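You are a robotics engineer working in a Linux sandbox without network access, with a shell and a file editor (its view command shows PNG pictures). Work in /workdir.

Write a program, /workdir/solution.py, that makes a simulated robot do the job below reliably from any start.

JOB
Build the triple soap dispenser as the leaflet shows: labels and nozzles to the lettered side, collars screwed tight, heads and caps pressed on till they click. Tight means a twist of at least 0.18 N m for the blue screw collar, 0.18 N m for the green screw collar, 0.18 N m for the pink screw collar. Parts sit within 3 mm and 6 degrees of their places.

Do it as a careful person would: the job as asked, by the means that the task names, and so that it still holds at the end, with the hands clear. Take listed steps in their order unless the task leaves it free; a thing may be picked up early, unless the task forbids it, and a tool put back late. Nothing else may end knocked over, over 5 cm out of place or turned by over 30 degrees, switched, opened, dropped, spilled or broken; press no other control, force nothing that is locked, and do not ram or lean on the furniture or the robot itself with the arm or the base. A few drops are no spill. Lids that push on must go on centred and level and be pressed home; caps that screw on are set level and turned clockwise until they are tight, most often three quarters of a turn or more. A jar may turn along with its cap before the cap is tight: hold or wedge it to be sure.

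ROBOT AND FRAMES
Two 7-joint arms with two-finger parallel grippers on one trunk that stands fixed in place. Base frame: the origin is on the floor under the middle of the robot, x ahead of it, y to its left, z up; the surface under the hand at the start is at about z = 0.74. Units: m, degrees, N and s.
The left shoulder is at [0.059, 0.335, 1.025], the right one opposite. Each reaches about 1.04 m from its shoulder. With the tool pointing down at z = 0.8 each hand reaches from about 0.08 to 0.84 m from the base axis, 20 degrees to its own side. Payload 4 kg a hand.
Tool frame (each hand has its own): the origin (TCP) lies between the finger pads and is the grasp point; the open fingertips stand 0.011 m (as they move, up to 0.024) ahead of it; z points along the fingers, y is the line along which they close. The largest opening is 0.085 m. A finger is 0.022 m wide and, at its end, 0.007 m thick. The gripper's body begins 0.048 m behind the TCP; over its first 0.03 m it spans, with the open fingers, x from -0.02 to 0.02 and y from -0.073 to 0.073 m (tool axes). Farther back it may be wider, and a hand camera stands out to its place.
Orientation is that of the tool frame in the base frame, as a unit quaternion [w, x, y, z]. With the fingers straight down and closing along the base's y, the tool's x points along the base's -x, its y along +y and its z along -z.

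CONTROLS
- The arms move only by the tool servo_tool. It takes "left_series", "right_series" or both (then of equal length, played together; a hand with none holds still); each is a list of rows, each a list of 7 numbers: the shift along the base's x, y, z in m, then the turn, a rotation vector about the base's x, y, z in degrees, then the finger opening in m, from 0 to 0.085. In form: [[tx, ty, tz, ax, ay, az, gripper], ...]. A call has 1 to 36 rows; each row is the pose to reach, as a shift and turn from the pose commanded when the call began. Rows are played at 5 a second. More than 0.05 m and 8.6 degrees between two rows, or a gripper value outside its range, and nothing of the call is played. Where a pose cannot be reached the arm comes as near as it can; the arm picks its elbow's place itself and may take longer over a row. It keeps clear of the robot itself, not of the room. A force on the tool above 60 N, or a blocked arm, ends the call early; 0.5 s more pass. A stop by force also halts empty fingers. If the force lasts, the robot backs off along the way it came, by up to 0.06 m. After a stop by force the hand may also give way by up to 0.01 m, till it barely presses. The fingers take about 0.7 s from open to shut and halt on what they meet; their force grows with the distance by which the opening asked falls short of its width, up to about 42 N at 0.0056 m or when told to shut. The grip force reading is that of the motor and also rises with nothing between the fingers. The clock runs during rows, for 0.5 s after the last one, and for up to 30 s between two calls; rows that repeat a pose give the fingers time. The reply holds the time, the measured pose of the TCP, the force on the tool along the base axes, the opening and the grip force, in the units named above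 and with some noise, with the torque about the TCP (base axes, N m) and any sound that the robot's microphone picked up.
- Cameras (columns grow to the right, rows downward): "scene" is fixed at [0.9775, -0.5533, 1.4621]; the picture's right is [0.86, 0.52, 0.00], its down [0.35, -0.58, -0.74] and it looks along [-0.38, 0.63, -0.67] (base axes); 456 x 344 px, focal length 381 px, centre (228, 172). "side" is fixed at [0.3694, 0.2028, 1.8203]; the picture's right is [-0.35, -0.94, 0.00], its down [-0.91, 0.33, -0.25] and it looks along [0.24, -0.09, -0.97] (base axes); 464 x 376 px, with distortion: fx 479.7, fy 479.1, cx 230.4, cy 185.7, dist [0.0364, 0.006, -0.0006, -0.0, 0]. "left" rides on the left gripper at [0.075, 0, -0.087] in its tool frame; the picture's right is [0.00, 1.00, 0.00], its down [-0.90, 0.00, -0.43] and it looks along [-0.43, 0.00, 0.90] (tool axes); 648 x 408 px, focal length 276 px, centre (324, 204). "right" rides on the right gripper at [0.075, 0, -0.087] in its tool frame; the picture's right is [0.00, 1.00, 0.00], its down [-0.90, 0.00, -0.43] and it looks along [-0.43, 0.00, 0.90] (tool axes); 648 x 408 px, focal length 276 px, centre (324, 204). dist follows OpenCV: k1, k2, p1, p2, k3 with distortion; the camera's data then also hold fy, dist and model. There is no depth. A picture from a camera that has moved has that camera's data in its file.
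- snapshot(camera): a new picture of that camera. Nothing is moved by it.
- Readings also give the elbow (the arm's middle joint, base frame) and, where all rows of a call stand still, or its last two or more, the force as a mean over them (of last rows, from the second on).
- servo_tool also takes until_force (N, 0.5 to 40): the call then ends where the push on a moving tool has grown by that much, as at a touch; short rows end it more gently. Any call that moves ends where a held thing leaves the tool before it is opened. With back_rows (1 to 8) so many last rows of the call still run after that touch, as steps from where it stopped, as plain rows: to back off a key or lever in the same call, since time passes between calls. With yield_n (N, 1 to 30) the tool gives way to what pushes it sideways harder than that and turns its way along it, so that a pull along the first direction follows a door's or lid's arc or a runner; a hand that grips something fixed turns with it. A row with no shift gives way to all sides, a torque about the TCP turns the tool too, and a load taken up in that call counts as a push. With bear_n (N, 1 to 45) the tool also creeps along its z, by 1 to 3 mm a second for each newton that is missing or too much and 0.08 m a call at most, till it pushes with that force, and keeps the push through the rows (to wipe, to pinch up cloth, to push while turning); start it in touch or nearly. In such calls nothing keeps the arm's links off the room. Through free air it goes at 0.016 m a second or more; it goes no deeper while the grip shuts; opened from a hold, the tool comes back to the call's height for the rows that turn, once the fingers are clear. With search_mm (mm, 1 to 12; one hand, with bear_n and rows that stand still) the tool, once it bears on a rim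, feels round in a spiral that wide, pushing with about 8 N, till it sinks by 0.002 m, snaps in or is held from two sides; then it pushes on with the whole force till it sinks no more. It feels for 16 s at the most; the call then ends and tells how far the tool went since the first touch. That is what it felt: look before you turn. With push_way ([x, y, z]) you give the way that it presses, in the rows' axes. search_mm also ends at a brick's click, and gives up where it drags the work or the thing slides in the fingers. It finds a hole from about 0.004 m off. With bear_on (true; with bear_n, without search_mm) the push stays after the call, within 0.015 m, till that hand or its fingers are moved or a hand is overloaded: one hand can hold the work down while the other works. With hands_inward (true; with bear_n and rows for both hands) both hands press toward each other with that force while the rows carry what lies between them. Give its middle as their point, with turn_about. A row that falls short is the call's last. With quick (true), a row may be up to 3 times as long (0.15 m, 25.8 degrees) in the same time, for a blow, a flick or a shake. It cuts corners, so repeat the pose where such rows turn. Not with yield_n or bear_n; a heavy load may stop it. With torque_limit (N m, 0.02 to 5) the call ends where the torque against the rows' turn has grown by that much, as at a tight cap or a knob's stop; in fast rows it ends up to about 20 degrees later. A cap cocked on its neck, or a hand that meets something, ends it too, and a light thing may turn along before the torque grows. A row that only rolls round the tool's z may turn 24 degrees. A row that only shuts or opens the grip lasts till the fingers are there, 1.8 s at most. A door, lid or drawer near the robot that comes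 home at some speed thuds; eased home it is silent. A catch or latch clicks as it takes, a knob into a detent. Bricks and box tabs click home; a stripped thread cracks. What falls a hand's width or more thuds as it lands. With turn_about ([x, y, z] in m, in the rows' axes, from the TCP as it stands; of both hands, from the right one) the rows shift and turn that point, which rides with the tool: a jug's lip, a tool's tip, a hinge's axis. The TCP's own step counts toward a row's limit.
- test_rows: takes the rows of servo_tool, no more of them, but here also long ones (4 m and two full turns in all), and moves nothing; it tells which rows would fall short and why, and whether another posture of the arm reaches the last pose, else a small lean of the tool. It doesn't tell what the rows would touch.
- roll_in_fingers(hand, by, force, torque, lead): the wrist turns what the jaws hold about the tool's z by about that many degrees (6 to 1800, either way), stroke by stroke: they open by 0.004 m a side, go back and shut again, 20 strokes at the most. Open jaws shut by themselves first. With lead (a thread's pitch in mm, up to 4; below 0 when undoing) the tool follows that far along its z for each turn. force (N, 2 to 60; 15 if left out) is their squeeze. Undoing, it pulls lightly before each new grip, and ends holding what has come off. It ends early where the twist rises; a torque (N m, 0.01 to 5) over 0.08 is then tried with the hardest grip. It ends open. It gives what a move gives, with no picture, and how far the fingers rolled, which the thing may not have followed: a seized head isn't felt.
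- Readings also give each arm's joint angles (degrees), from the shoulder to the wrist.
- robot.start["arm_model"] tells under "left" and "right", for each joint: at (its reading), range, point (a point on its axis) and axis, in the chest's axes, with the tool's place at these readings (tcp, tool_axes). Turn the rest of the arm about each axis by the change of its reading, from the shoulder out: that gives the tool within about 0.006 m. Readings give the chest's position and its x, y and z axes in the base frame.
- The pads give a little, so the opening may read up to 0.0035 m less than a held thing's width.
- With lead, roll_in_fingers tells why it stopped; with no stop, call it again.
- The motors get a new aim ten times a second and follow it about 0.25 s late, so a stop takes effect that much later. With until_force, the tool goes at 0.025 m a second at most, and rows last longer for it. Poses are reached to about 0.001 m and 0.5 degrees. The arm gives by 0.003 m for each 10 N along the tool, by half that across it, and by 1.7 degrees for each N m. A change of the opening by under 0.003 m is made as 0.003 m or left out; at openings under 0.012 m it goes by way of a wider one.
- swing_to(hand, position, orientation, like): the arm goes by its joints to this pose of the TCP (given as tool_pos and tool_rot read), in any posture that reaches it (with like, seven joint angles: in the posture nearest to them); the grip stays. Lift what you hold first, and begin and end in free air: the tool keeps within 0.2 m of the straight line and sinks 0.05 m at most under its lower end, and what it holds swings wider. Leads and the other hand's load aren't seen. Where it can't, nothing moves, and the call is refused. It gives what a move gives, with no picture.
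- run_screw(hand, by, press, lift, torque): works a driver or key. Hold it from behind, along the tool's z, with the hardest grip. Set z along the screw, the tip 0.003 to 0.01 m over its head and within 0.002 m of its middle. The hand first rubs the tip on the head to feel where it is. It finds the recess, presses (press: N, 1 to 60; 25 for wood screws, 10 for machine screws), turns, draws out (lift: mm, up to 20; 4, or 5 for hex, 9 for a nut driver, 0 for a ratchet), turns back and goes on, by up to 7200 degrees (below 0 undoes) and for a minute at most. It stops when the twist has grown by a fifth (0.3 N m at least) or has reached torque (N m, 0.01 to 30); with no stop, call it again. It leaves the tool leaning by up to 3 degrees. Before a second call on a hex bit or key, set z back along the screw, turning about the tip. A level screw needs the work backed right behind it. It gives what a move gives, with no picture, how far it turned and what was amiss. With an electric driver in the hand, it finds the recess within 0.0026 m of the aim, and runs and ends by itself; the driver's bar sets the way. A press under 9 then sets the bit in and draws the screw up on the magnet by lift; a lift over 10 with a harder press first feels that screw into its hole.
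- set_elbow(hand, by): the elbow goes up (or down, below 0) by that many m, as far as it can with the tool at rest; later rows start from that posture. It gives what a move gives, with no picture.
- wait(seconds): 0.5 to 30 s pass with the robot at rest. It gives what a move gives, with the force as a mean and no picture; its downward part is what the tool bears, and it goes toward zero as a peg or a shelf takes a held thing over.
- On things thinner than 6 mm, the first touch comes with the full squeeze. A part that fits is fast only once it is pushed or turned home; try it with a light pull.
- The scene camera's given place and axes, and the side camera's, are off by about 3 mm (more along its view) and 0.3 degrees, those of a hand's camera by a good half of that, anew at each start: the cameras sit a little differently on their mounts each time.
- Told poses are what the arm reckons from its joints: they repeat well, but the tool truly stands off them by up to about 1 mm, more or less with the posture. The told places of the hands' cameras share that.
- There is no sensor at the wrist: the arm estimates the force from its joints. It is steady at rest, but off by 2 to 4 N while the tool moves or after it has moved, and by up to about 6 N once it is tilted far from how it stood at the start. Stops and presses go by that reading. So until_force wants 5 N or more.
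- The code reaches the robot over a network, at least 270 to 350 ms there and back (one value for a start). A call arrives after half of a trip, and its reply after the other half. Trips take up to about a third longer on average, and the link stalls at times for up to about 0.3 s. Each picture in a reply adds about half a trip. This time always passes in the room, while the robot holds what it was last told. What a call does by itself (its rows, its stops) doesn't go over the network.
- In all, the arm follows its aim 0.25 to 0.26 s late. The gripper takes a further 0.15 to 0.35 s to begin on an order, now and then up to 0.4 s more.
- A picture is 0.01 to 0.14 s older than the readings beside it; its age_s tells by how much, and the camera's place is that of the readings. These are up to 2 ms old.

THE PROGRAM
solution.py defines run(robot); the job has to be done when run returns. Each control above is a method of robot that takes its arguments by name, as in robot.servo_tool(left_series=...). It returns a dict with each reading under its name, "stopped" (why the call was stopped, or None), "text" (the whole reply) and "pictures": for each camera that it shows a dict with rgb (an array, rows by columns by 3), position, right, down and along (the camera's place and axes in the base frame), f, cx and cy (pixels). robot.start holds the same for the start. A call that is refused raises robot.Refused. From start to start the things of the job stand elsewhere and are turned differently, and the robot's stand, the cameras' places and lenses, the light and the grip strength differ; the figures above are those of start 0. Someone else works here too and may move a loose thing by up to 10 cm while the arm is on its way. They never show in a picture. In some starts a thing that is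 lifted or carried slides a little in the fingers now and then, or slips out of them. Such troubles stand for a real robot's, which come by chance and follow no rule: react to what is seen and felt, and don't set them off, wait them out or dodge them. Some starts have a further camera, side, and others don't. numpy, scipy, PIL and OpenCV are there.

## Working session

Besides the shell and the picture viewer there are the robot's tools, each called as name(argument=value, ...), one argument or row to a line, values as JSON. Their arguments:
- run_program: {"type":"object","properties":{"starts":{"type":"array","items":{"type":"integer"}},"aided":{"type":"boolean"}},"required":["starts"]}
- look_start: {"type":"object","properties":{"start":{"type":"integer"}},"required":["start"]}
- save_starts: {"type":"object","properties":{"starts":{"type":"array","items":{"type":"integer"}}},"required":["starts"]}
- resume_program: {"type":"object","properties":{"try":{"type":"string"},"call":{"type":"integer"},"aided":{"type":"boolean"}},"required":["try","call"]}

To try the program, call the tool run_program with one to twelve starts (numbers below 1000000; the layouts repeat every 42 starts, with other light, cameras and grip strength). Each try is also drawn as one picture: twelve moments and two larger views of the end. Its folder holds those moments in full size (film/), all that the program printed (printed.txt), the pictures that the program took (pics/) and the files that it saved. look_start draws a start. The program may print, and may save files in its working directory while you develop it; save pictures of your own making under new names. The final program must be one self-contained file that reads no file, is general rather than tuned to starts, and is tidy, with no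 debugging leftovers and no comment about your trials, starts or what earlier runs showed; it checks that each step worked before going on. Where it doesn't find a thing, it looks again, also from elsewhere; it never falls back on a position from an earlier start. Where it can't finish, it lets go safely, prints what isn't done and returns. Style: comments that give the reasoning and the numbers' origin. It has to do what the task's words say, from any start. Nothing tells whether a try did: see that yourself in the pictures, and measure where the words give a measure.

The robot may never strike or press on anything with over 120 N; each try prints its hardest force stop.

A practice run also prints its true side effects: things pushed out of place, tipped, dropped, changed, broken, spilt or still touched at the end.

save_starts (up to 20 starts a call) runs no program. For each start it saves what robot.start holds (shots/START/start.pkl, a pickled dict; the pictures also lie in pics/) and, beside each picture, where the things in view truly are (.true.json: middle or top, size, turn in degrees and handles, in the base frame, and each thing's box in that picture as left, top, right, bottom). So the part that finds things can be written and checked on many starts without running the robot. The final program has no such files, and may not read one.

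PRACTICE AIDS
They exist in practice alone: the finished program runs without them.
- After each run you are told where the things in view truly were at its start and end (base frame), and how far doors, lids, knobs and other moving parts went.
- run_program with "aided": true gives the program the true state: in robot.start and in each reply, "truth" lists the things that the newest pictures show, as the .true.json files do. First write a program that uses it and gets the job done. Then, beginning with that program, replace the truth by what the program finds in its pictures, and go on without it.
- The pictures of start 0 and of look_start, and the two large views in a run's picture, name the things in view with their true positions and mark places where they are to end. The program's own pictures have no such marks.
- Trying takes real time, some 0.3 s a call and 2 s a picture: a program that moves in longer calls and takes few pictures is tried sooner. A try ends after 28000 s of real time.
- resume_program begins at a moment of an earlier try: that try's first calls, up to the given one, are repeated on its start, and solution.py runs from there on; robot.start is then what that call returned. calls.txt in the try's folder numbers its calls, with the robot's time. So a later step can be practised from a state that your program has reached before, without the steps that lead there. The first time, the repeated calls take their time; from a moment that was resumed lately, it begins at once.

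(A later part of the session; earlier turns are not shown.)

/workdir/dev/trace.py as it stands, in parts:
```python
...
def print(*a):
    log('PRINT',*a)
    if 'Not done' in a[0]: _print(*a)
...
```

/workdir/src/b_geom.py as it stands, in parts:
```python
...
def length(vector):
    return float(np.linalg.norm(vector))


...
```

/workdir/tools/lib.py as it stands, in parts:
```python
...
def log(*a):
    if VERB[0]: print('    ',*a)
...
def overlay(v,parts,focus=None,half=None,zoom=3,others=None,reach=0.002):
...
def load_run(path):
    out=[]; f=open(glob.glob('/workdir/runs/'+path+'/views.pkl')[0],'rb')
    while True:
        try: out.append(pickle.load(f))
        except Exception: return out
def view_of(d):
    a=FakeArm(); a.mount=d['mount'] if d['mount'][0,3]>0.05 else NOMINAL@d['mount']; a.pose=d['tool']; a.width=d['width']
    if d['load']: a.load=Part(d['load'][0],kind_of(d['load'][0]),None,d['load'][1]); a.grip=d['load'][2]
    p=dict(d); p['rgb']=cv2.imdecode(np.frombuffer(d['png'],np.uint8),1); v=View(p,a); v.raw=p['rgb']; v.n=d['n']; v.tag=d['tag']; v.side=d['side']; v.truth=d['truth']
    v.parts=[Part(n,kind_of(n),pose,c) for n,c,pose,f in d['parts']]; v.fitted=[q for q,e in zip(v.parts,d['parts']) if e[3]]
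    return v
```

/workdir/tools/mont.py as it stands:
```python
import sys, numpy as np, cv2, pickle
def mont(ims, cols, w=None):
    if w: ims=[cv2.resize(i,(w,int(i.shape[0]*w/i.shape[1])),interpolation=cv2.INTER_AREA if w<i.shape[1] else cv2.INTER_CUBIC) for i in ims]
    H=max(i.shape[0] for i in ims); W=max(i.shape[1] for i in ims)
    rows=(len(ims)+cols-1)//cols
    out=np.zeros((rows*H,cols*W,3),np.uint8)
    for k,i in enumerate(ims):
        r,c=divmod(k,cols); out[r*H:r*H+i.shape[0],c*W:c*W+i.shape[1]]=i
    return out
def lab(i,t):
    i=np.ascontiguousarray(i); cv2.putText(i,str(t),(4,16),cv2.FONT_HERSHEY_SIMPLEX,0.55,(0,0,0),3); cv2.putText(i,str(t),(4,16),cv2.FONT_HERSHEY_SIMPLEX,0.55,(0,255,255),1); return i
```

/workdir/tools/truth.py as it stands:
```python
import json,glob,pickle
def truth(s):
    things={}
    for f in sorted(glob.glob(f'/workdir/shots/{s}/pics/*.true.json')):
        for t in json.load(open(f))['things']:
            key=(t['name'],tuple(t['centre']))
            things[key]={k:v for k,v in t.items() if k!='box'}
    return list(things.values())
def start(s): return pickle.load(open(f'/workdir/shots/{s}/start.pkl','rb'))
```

run_program(
  starts=[42,43,45,46,48,50,51],
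  aided=true,
)

```text
start 42: the program ran to its end; ended at 364 s after 196 calls; force stops 0; side effects: ds head0 on the floor; ds collar2 on the floor; picture: runs/023_start42/film.png
truly, at the start (base frame, m): dispenser stand middle [0.639, 0.11, 0.796], turned -89.0 degrees; blue dispenser bottle middle [0.502, 0.462, 0.796], turned 18.0 degrees; pump insert middle [0.752, -0.226, 0.812], turned -125.0 degrees; green dispenser bottle middle [0.548, 0.288, 0.796], turned 78.0 degrees; pump insert middle [0.724, -0.267, 0.812], turned -125.0 degrees; pink dispenser bottle middle [0.544, 0.126, 0.796], turned 158.0 degrees; pump insert middle [0.695, -0.308, 0.812], turned -125.0 degrees; yoke plate middle [0.621, 0.394, 0.758], turned -92.0 degrees; blue screw collar middle [0.492, -0.102, 0.749], turned -97.0 degrees; blue pump head middle [0.535, 0.051, 0.75], turned 154.0 degrees; green screw collar middle [0.545, -0.338, 0.749], turned -135.0 degrees; green pump head middle [0.513, -0.195, 0.75], turned -102.0 degrees; pink screw collar middle [0.745, -0.067, 0.749], turned -17.0 degrees; pink pump head middle [0.616, -0.11, 0.75], turned -32.0 degrees; lock cap middle [0.799, 0.318, 0.749], turned 87.0 degrees; lock cap middle [0.778, 0.421, 0.749], turned 14.0 degrees
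truly, at the end (base frame, m): dispenser stand middle [0.639, 0.11, 0.796], turned -89.0 degrees; blue dispenser bottle middle [0.502, 0.462, 0.796], turned 18.0 degrees; pump insert middle [0.752, -0.226, 0.812], turned -125.0 degrees; green dispenser bottle middle [0.547, 0.061, 0.764], turned -45.0 degrees; pump insert middle [0.724, -0.267, 0.812], turned -125.0 degrees; pink dispenser bottle middle [0.535, 0.134, 0.796], turned 149.0 degrees; pump insert middle [0.629, -0.2, 0.751], turned -179.0 degrees; yoke plate middle [0.621, 0.394, 0.758], turned -92.0 degrees; blue screw collar middle [0.492, -0.102, 0.749], turned -97.0 degrees; blue pump head middle [-0.112, 0.603, 0.01], turned 39.0 degrees; green screw collar middle [0.545, -0.338, 0.749], turned -135.0 degrees; green pump head middle [0.513, -0.195, 0.75], turned -102.0 degrees; pink screw collar middle [0.192, -0.194, 0.009], turned 114.0 degrees; pink pump head middle [0.616, -0.11, 0.75], turned -32.0 degrees; lock cap middle [0.799, 0.318, 0.749], turned 87.0 degrees; lock cap middle [0.718, -0.254, 0.757], turned -20.0 degrees

start 43: the program ran to its end; ended at 524 s after 282 calls; force stops 0; side effects: none; picture: runs/023_start43/film.png
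truly, at the start (base frame, m): dispenser stand middle [0.516, 0.01, 0.796], turned 103.0 degrees; blue dispenser bottle middle [0.339, 0.266, 0.796], turned -65.0 degrees; pump insert middle [0.545, -0.306, 0.812], turned -101.0 degrees; green dispenser bottle middle [0.621, 0.34, 0.796], turned 77.0 degrees; pump insert middle [0.536, -0.355, 0.812], turned -101.0 degrees; pink dispenser bottle middle [0.376, 0.144, 0.796], turned 87.0 degrees; pump insert middle [0.527, -0.404, 0.812], turned -101.0 degrees; yoke plate middle [0.475, 0.313, 0.758], turned -87.0 degrees; blue screw collar middle [0.42, -0.333, 0.749], turned -1.0 degrees; blue pump head middle [0.379, -0.109, 0.75], turned 65.0 degrees; green screw collar middle [0.398, -0.442, 0.749], turned -131.0 degrees; green pump head middle [0.381, -0.22, 0.75], turned -158.0 degrees; pink screw collar middle [0.468, -0.181, 0.749], turned 74.0 degrees; pink pump head middle [0.744, -0.217, 0.75], turned 67.0 degrees; lock cap middle [0.381, -0.05, 0.749], turned -108.0 degrees; lock cap middle [0.398, 0.438, 0.749], turned 123.0 degrees
truly, at the end (base frame, m):

start 45: the program ran to its end; ended at 484 s after 258 calls; force stops 0; side effects: ds lock1 on the floor; picture: runs/023_start45/film.png
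truly, at the start (base frame, m): dispenser stand middle [0.526, 0.097, 0.796], turned -2.0 degrees; blue dispenser bottle middle [0.341, 0.125, 0.796], turned 7.0 degrees; pump insert middle [0.563, -0.17, 0.812], turned -81.0 degrees; green dispenser bottle middle [0.38, 0.265, 0.796], turned -171.0 degrees; pump insert middle [0.571, -0.22, 0.812], turned -81.0 degrees; pink dispenser bottle middle [0.503, -0.053, 0.796], turned 122.0 degrees; pump insert middle [0.579, -0.269, 0.812], turned -81.0 degrees; yoke plate middle [0.463, 0.338, 0.758], turned -94.0 degrees; blue screw collar middle [0.406, -0.116, 0.749], turned -138.0 degrees; blue pump head middle [0.408, -0.289, 0.75], turned -149.0 degrees; green screw collar middle [0.482, -0.2, 0.749], turned -26.0 degrees; green pump head middle [0.34, -0.035, 0.75], turned 152.0 degrees; pink screw collar middle [0.725, -0.242, 0.749], turned 18.0 degrees; pink pump head middle [0.668, -0.147, 0.75], turned 155.0 degrees; lock cap middle [0.399, -0.041, 0.749], turned 57.0 degrees; lock cap middle [0.538, 0.226, 0.749], turned -140.0 degrees
truly, at the end (base frame, m): dispenser stand middle [0.526, 0.097, 0.796], turned -2.0 degrees; blue dispenser bottle middle [0.665, -0.186, 0.764], turned 79.0 degrees; pump insert middle [0.563, -0.17, 0.812], turned -81.0 degrees; green dispenser bottle middle [0.38, 0.265, 0.796], turned -171.0 degrees; pump insert middle [0.346, 0.039, 0.759], turned 37.0 degrees; pink dispenser bottle middle [0.503, -0.053, 0.796], turned 122.0 degrees; pump insert middle [0.578, -0.269, 0.812], turned -81.0 degrees; yoke plate middle [0.463, 0.338, 0.758], turned -94.0 degrees; blue screw collar middle [0.406, -0.116, 0.749], turned -138.0 degrees; blue pump head middle [0.408,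 -0.289, 0.75], turned -149.0 degrees; green screw collar middle [0.482, -0.2, 0.749], turned -26.0 degrees; green pump head middle [0.675, 0.458, 0.75], turned -177.0 degrees; pink screw collar middle [0.599, -0.12, 0.754], turned -72.0 degrees; pink pump head middle [0.718, -0.192, 0.75], turned -143.0 degrees; lock cap middle [0.399, -0.041, 0.749], turned 57.0 degrees; pump holder middle [0.57, -0.22, 0.785], turned -81.0 degrees

start 46: the program ran to its end; ended at 496 s after 266 calls; force stops 0; side effects: ds green on the floor; picture: runs/023_start46/film.png
truly, at the start (base frame, m): dispenser stand middle [0.609, -0.014, 0.796], turned -86.0 degrees; blue dispenser bottle middle [0.703, 0.092, 0.796], turned 4.0 degrees; pump insert middle [0.628, -0.252, 0.812], turned -115.0 degrees; green dispenser bottle middle [0.667, 0.412, 0.796], turned 69.0 degrees; pump insert middle [0.608, -0.297, 0.812], turned -115.0 degrees; pink dispenser bottle middle [0.78, 0.213, 0.796], turned 129.0 degrees; pump insert middle [0.587, -0.342, 0.812], turned -115.0 degrees; yoke plate middle [0.507, 0.266, 0.758], turned -96.0 degrees; blue screw collar middle [0.463, -0.161, 0.749], turned -127.0 degrees; blue pump head middle [0.534, -0.455, 0.75], turned 96.0 degrees; green screw collar middle [0.796, -0.121, 0.749], turned 177.0 degrees; green pump head middle [0.729, -0.105, 0.75], turned -118.0 degrees; pink screw collar middle [0.828, -0.231, 0.749], turned -151.0 degrees; pink pump head middle [0.43, -0.048, 0.75], turned -79.0 degrees; lock cap middle [0.432, 0.266, 0.749], turned 38.0 degrees; lock cap middle [0.443, 0.052, 0.749], turned -125.0 degrees
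truly, at the end (base frame, m): dispenser stand middle [0.609, -0.014, 0.796], turned -86.0 degrees; blue dispenser bottle middle [0.703, 0.092, 0.796], turned 4.0 degrees; pump insert middle [0.628, -0.252, 0.812], turned -115.0 degrees; green dispenser bottle middle [1.034, 0.02, 0.064], turned -150.0 degrees; pump insert middle [0.607, -0.297, 0.812], turned -115.0 degrees; pink dispenser bottle middle [0.78, 0.213, 0.796], turned 129.0 degrees; pump insert middle [0.457, -0.07, 0.751], turned -46.0 degrees; yoke plate middle [0.507, 0.267, 0.758], turned -96.0 degrees; blue screw collar middle [0.463, -0.161, 0.749], turned -127.0 degrees; blue pump head middle [0.556, 0.171, 0.749], turned 16.0 degrees; green screw collar middle [0.796, -0.121, 0.749], turned 177.0 degrees; green pump head middle [0.729, -0.105, 0.75], turned -118.0 degrees; pink screw collar middle [0.549, 0.201, 0.758], turned 95.0 degrees; pink pump head middle [0.43, -0.048, 0.75], turned -79.0 degrees; lock cap middle [0.512, 0.125, 0.75], turned -59.0 degrees; lock cap middle [0.545, 0.149, 0.749], turned -172.0 degrees

start 48: the program ran to its end; ended at 434 s after 227 calls; force stops 0; side effects: none; picture: runs/023_start48/film.png
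truly, at the start (base frame, m): dispenser stand middle [0.598, 0.016, 0.796], turned 163.0 degrees; blue dispenser bottle middle [0.646, 0.392, 0.796], turned -105.0 degrees; pump insert middle [0.638, -0.29, 0.812], turned -94.0 degrees; green dispenser bottle middle [0.553, 0.419, 0.796], turned 87.0 degrees; pump insert middle [0.634, -0.34, 0.812], turned -94.0 degrees; pink dispenser bottle middle [0.596, 0.249, 0.796], turned 79.0 degrees; pump insert middle [0.631, -0.389, 0.812], turned -94.0 degrees; yoke plate middle [0.453, 0.238, 0.758], turned -111.0 degrees; blue screw collar middle [0.724, -0.157, 0.749], turned 50.0 degrees; blue pump head middle [0.496, -0.105, 0.75], turned 79.0 degrees; green screw collar middle [0.411, -0.007, 0.749], turned 24.0 degrees; green pump head middle [0.477, -0.414, 0.75], turned -148.0 degrees; pink screw collar middle [0.557, -0.17, 0.749], turned -12.0 degrees; pink pump head middle [0.494, -0.236, 0.75], turned 16.0 degrees; lock cap middle [0.664, 0.134, 0.749], turned 63.0 degrees; lock cap middle [0.348, -0.019, 0.749], turned -166.0 degrees
truly, at the end (base frame, m):

start 50: the program ran to its end; ended at 449 s after 228 calls; force stops 0; side effects: none; picture: runs/023_start50/film.png
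truly, at the start (base frame, m): dispenser stand middle [0.422, -0.039, 0.796], turned -165.0 degrees; blue dispenser bottle middle [0.395, 0.4, 0.796], turned -1.0 degrees; pump insert middle [0.572, -0.292, 0.812], turned -90.0 degrees; green dispenser bottle middle [0.646, 0.176, 0.796], turned 80.0 degrees; pump insert middle [0.572, -0.342, 0.812], turned -90.0 degrees; pink dispenser bottle middle [0.616, -0.078, 0.796], turned 86.0 degrees; pump insert middle [0.573, -0.392, 0.812], turned -90.0 degrees; yoke plate middle [0.47, 0.181, 0.758], turned -73.0 degrees; blue screw collar middle [0.334, -0.224, 0.749], turned -149.0 degrees; blue pump head middle [0.683, -0.408, 0.75], turned -134.0 degrees; green screw collar middle [0.458, -0.565, 0.749], turned -157.0 degrees; green pump head middle [0.461, -0.492, 0.75], turned -166.0 degrees; pink screw collar middle [0.641, -0.179, 0.749], turned -54.0 degrees; pink pump head middle [0.45, -0.185, 0.75], turned -11.0 degrees; lock cap middle [0.593, 0.378, 0.749], turned 75.0 degrees; lock cap middle [0.255, 0.098, 0.749], turned -4.0 degrees
truly, at the end (base frame, m): dispenser stand middle [0.422, -0.039, 0.796], turned -165.0 degrees; blue dispenser bottle middle [0.574, 0.165, 0.764], turned 50.0 degrees; pump insert middle [0.572, -0.292, 0.812], turned -90.0 degrees; green dispenser bottle middle [0.647, 0.177, 0.796], turned 79.0 degrees; pump insert middle [0.68, -0.022, 0.751], turned 12.0 degrees; pink dispenser bottle middle [0.612, -0.091, 0.796], turned 58.0 degrees; pump insert middle [0.573, -0.392, 0.812], turned -90.0 degrees; yoke plate middle [0.469, 0.183, 0.758], turned -78.0 degrees; blue screw collar middle [0.334, -0.224, 0.749], turned -149.0 degrees; blue pump head middle [0.683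, -0.408, 0.75], turned -134.0 degrees; green screw collar middle [0.458, -0.565, 0.749], turned -157.0 degrees; green pump head middle [0.395, 0.134, 0.75], turned -59.0 degrees; pink screw collar middle [0.689, 0.028, 0.757], turned -148.0 degrees; pink pump head middle [0.45, -0.185, 0.75], turned -11.0 degrees; lock cap middle [0.664, -0.109, 0.75], turned 162.0 degrees; lock cap middle [0.255, 0.098, 0.749], turned -4.0 degrees

start 51: the program ran to its end; ended at 397 s after 211 calls; force stops 0; side effects: none; picture: runs/023_start51/film.png
truly, at the start (base frame, m): dispenser stand middle [0.485, -0.055, 0.796], turned -80.0 degrees; blue dispenser bottle middle [0.365, 0.194, 0.796], turned 26.0 degrees; pump insert middle [0.607, -0.228, 0.812], turned -89.0 degrees; green dispenser bottle middle [0.666, 0.186, 0.796], turned -71.0 degrees; pump insert middle [0.608, -0.278, 0.812], turned -89.0 degrees; pink dispenser bottle middle [0.602, -0.066, 0.796], turned -26.0 degrees; pump insert middle [0.609, -0.328, 0.812], turned -89.0 degrees; yoke plate middle [0.451, 0.247, 0.758], turned -95.0 degrees; blue screw collar middle [0.399, -0.233, 0.749], turned 34.0 degrees; blue pump head middle [0.389, -0.529, 0.75], turned 65.0 degrees; green screw collar middle [0.412, -0.299, 0.749], turned -21.0 degrees; green pump head middle [0.458, -0.478, 0.75], turned 146.0 degrees; pink screw collar middle [0.355, -0.462, 0.749], turned -62.0 degrees; pink pump head middle [0.403, -0.384, 0.75], turned -123.0 degrees; lock cap middle [0.365, -0.1, 0.749], turned 52.0 degrees; lock cap middle [0.378, 0.011, 0.749], turned -164.0 degrees
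truly, at the end (base frame, m): dispenser stand middle [0.485, -0.055, 0.796], turned -80.0 degrees; blue dispenser bottle middle [0.365, 0.194, 0.796], turned 26.0 degrees; pump insert middle [0.606, -0.228, 0.812], turned -88.0 degrees; green dispenser bottle middle [0.666, 0.186, 0.796], turned -71.0 degrees; pump insert middle [0.332, -0.027, 0.751], turned -33.0 degrees; pink dispenser bottle middle [0.664, -0.21, 0.765], turned 1.0 degrees; pump insert middle [0.608, -0.328, 0.812], turned -88.0 degrees; yoke plate middle [0.451, 0.247, 0.758], turned -95.0 degrees; blue screw collar middle [0.399, -0.233, 0.749], turned 34.0 degrees; blue pump head middle [0.574, -0.023, 0.75], turned 153.0 degrees; green screw collar middle [0.298, -0.182, 0.749], turned -52.0 degrees; green pump head middle [0.458, -0.478, 0.75], turned 146.0 degrees; pink screw collar middle [0.355, -0.462, 0.749], turned -62.0 degrees; pink pump head middle [0.403, -0.384, 0.75], turned -123.0 degrees; lock cap middle [0.571, 0.141, 0.75], turned -166.0 degrees; lock cap middle [0.378, 0.011, 0.749], turned -164.0 degrees
```

```bash
cd /workdir && for d in runs/023_*; do echo "== $d"; grep -h "CASE\|PRINT" $d/log.txt | sed 's/ *[0-9]* CASE //; s/from \[/f[/' | cut -c1-100 | tr '\n' ';'; echo; done
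```

```text
== runs/023_start42
cap 15 [0.718, -0.254, 0.757] 0 -20.0 f[ 0.612 -0.218  0.917];pink collar 21 [0.192, -0.194, 0.009] 0 114.0 f[ 0.476 -0.023  0.917];blue head 24 [-0.112, 0.603, 0.01] 180 39.0 f[0.496 0.2   0.916];insert 27 [0.629, -0.2, 0.751] 82 -179.0 f[ 0.62  -0.22   0.994];green bottle 33 [0.502, 0.019, 0.796] 0 42.0 f[0.5   0.02  0.999];green bottle 39 [0.547, 0.061, 0.764] 90 -45.0 f[ 0.56  -0.06   0.998];
== runs/023_start43
cap 20 [0.616, -0.19, 0.749] 0 142.0 f[ 0.617 -0.177  0.917];   215 PRINT the arm fell short;cap 26 [0.597, -0.235, 0.75] 88 -5.0 f[ 0.619 -0.179  0.915];green collar 32 [0.526, 0.244, 0.749] 0 0.0 f[0.616 0.119 0.917];green collar 38 [0.604, 0.135, 0.749] 0 -91.0 f[0.598 0.212 0.918];green collar 44 [0.41, -0.106, 0.756] 153 115.0 f[0.381 0.041 0.914];   399 PRINT something is in the way of the hand;blue head 49 [0.374, -0.11, 0.75] 0 54.0 f[ 0.372 -0.104  0.78 ];blue head gone;insert gone;pink bottle gone;
== runs/023_start45
cap 15 [0.56, 0.22, 0.749] 0 -137.0 f[0.56  0.22  0.915];cap 21 [0.307, 0.04, 0.749] 0 44.0 f[ 0.44  -0.     0.915];cap 27 [0.484, 0.033, 0.009] 180 66.0 f[ 0.32  -0.159  0.915];pink collar 30 [0.55, 0.038, 0.749] 0 31.0 f[ 0.619 -0.041  0.915];   310 PRINT the arm fell short;pink collar 36 [0.604, -0.118, 0.753] 166 -73.0 f[ 0.62  -0.04   0.915];green head 42 [0.675, 0.458, 0.75] 0 -177.0 f[0.6   0.239 0.915];insert 48 [0.346, 0.039, 0.759] 75 37.0 f[0.32  0.02  0.993];blue bottle 54 [0.665, -0.186, 0.764] 90 79.0 f[ 0.62  -0.039  0.998];
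== runs/023_start46
cap 15 [0.443, 0.052, 0.749] 0 -125.0 f[ 0.499 -0.079  0.915];cap 21 [0.484, -0.045, 0.749] 0 -108.0 f[ 0.5   -0.079  0.914];cap 27 [0.544, 0.152, 0.749] 0 -177.0 f[0.62  0.2   0.916];   278 PRINT the arm fell short;pink collar 33 [0.55, 0.204, 0.758] 90 101.0 f[0.63  0.215 0.917];blue head 39 [0.406, -0.144, 0.75] 0 115.0 f[ 0.5   -0.08   0.915];blue head 45 [0.556, 0.171, 0.749] 91 16.0 f[0.64  0.22  0.915];insert 51 [0.457, -0.07, 0.751] 82 -46.0 f[ 0.5   -0.02   0.993];   493 PRINT the arm fell short;green bottle 57 [0.438, -0.025, 0.064] 59 -9.0 f[ 0.457 -0.276  1.   ];
== runs/023_start48
cap 15 [0.556, 0.089, 0.75] 86 -40.0 f[ 0.38  -0.22   0.915];pink collar 21 [0.615, 0.115, 0.749] 0 28.0 f[0.637 0.138 0.917];pink collar 27 [0.436, -0.054, 0.749] 0 8.0 f[ 0.381 -0.12   0.915];pink collar gone;green head 36 [0.384, -0.291, 0.752] 112 35.0 f[ 0.4   -0.161  0.914];insert 42 [0.643, -0.117, 0.751] 82 -84.0 f[ 0.6   -0.119  0.994];   431 PRINT the arm fell short;blue bottle gone;
== runs/023_start50
cap 15 [0.664, -0.109, 0.75] 88 162.0 f[0.62  0.04  0.915];pink collar 21 [0.689, 0.023, 0.757] 146 -155.0 f[0.62  0.04  0.915];   256 PRINT the arm fell short;green head 27 [0.433, 0.354, 0.75] 0 -119.0 f[0.3   0.3   0.914];green head 33 [0.395, 0.134, 0.75] 180 -59.0 f[0.322 0.196 0.917];insert 39 [0.605, -0.004, 0.751] 82 -29.0 f[0.616 0.038 0.996];   432 PRINT the arm fell short;blue bottle 45 [0.574, 0.165, 0.764] 90 50.0 f[0.619 0.04  0.998];
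== runs/023_start51
cap 15 [0.571, 0.141, 0.75] 86 -166.0 f[0.56  0.16  0.915];green collar 21 [0.653, -0.025, 0.749] 0 -1.0 f[0.601 0.059 0.915];green collar 27 [0.298, -0.182, 0.749] 180 -52.0 f[ 0.363 -0.097  0.917];   291 PRINT the arm fell short;blue head 33 [0.574, -0.023, 0.75] 180 153.0 f[0.617 0.058 0.914];insert 39 [0.332, -0.027, 0.751] 82 -33.0 f[ 0.36  -0.08   0.994];pink bottle 45 [0.664, -0.21, 0.765] 89 1.0 f[ 0.64 -0.1   1.  ];
```

```bash
cd /workdir && tail -12 runs/023_start43/log.txt | cut -c1-150; ls runs/023_start43/film | tail -4; python3 -c "
import cv2,glob
a=[cv2.imread(sorted(glob.glob(f'runs/023_start{s}/film/*'))[-1]) for s in (43,48)]
print([x.shape for x in a]); cv2.imwrite('/tmp/v/o.png',cv2.hconcat([cv2.resize(x,(560,420)) for x in a]))"
```

```text
   485 TAKE pink bottle left cost 0.0 tilt 0 roll 133 134
   497 # 58 left take 
   497 refit blue bottle [-0.3 -1.2 -3.4] 0.91 87
   497 refit pink bottle [ 0.2 -0.4 -0.3] 1.0 75
   504 # 59 left take 
   504 refit pink bottle [0.1 0.7 0.3] 0.88 76
   511 # 60 left take 
   511 gripped 27.6 [ 0.1  0.2 -0.2  0.1] 0.73 63
   511 in hand 27.6 [ 0.3  0.  -0.3  0.  -0.6 -0. ] 0.9 63 [0.3 0.3 0.1]
   519   reply servo_tool [] ['heard: thud']
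   523 CASE pink bottle gone
   523 END
08_299s.png
09_388s.png
10_472s.png
11_524s.png
[(400, 640, 3), (400, 640, 3)]
```

View /tmp/v/o.png

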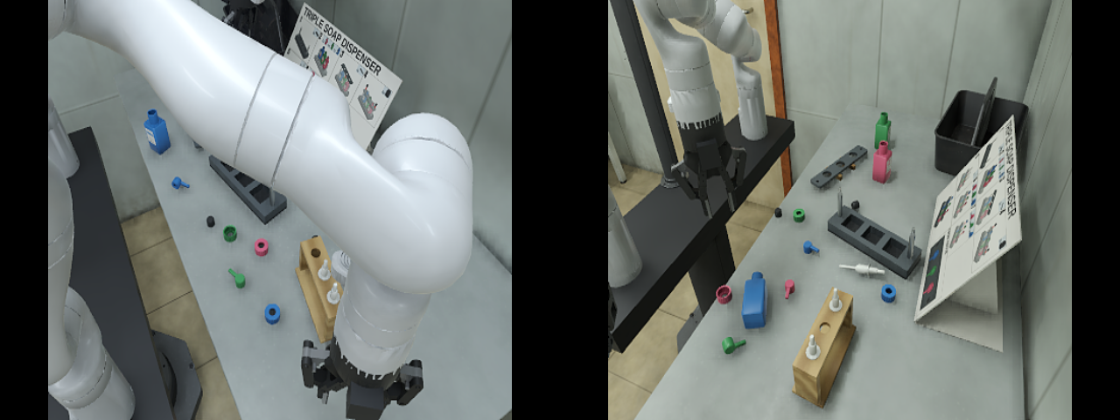

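```bash
cd /workdir
cat > tools/cases.py <<'E'
from lib import *
import re
def cases():
    out=[]
    for path in sorted(glob.glob('/workdir/runs/023_start*')):
        D=load_run(path.split('/')[-1])
        for m in re.finditer(r'CASE ([a-z ]+) (\d+) \[([^\]]*)\] (\d+) (-?[\d.]+)',open(path+'/log.txt').read()):
            c=np.array([float(x) for x in m.group(3).split(',')]); n=int(m.group(2))
            ds=[d for d in D[n:n+3] if d['tag']=='run']
            if c[2]<0.73 or not ds: continue
            key={'cap':'lock','insert':'insert'}.get(m.group(1),m.group(1).split()[-1])
            ts=[t for d in ds for t in d['truth'] or [] if key in t['name'] and length(t['centre']-c)<0.1 and (m.group(1).split()[0] in t['name'] or key in('lock','insert'))]
            ts.sort(key=lambda t:length(t['centre']-c))
            moved=max([length(np.array(t['centre'])-c) for t in ts if t['name']==ts[0]['name'] and key not in('lock','insert')]+[0])
            out.append(dict(s=int(path.split('start')[-1]),name=m.group(1),c=c,tilt=int(m.group(4)),yaw=float(m.group(5)),ds=ds,D=D,moved=moved))
    return out
E
cat > /tmp/v/a.py <<'E'
import sys; sys.path.insert(0,'/workdir/tools')
from cases import *
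ims=[]
for i,k in enumerate(cases()):
    if k['tilt']==0 and k['c'][2]<0.752 and k['name']!='cap' or 'bottle' in k['name'] or k['tilt']==0 and i>12: continue
    for d in k['ds'][:2 if k['name']=='cap' and k['tilt'] else 1]:
        v=view_of(d); h=70 if k['name']=='insert' else 32
        ims.append(lab(cv2.resize(overlay(v,[],k['c'],h,100/h),(200,200)),f"{i} {k['s']} t{k['tilt']}"))
print(len(ims)); cv2.imwrite('/tmp/v/o.png',mont(ims,7))
E
export OMP_NUM_THREADS=1 OPENBLAS_NUM_THREADS=1; python3 /tmp/v/a.py
```

```text
27
```

View /tmp/v/o.png

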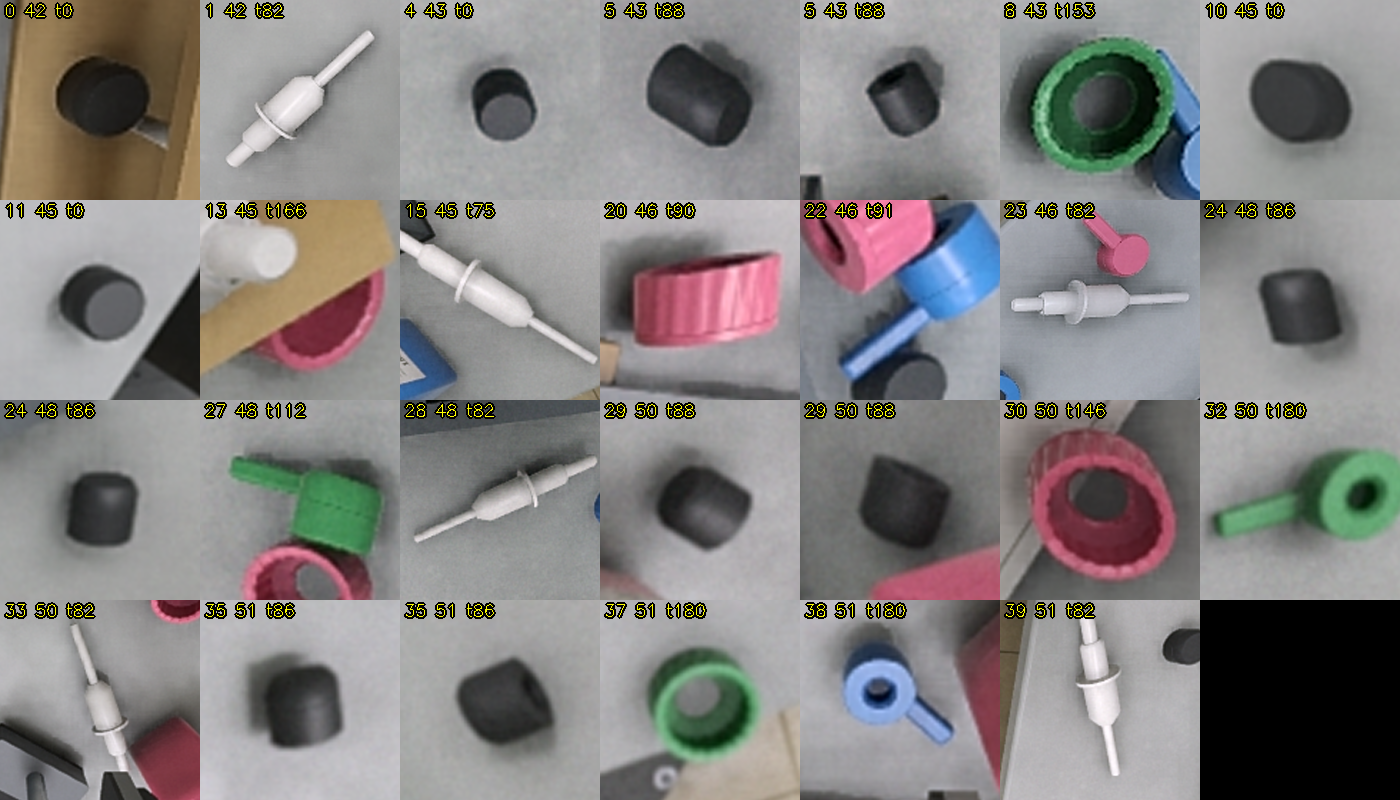

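```bash
cd /workdir && wc -l src/*.py dev/*.py tools/*.py && cat tools/build.sh
```

```text
    10 src/a_head.py
    56 src/b_geom.py
   136 src/c_shape.py
    95 src/d_parts.py
   215 src/e_vision.py
   165 src/f_find.py
   209 src/g_arm.py
    77 src/h_plan.py
   203 src/i_bench.py
   316 src/j_job.py
    47 dev/droptest.py
    14 dev/phys1.py
    19 dev/phys2.py
    46 dev/phys_lib.py
    23 dev/settle.py
    19 dev/survey.py
    49 dev/trace.py
    28 dev/truthworld.py
    22 tools/cal1.py
    19 tools/cal2.py
    84 tools/calib_shapes.py
    16 tools/cases.py
    70 tools/explib.py
    18 tools/grip_ortho.py
    44 tools/lib.py
    11 tools/mont.py
    25 tools/odd.py
    16 tools/planall.py
    19 tools/t_cal.py
    19 tools/t_find.py
     9 tools/truth.py
  2099 total
#!/bin/bash
# usage: build.sh [extra files appended]
cd /workdir
python3 - "$@" <<'PY'
import sys,glob
parts=[open(f).read().strip('\n') for f in sorted(glob.glob('src/*.py'))+sys.argv[1:]]
open('solution.py','w').write('\n\n\n'.join(parts)+'\n')
PY
python3 -m py_compile solution.py
```

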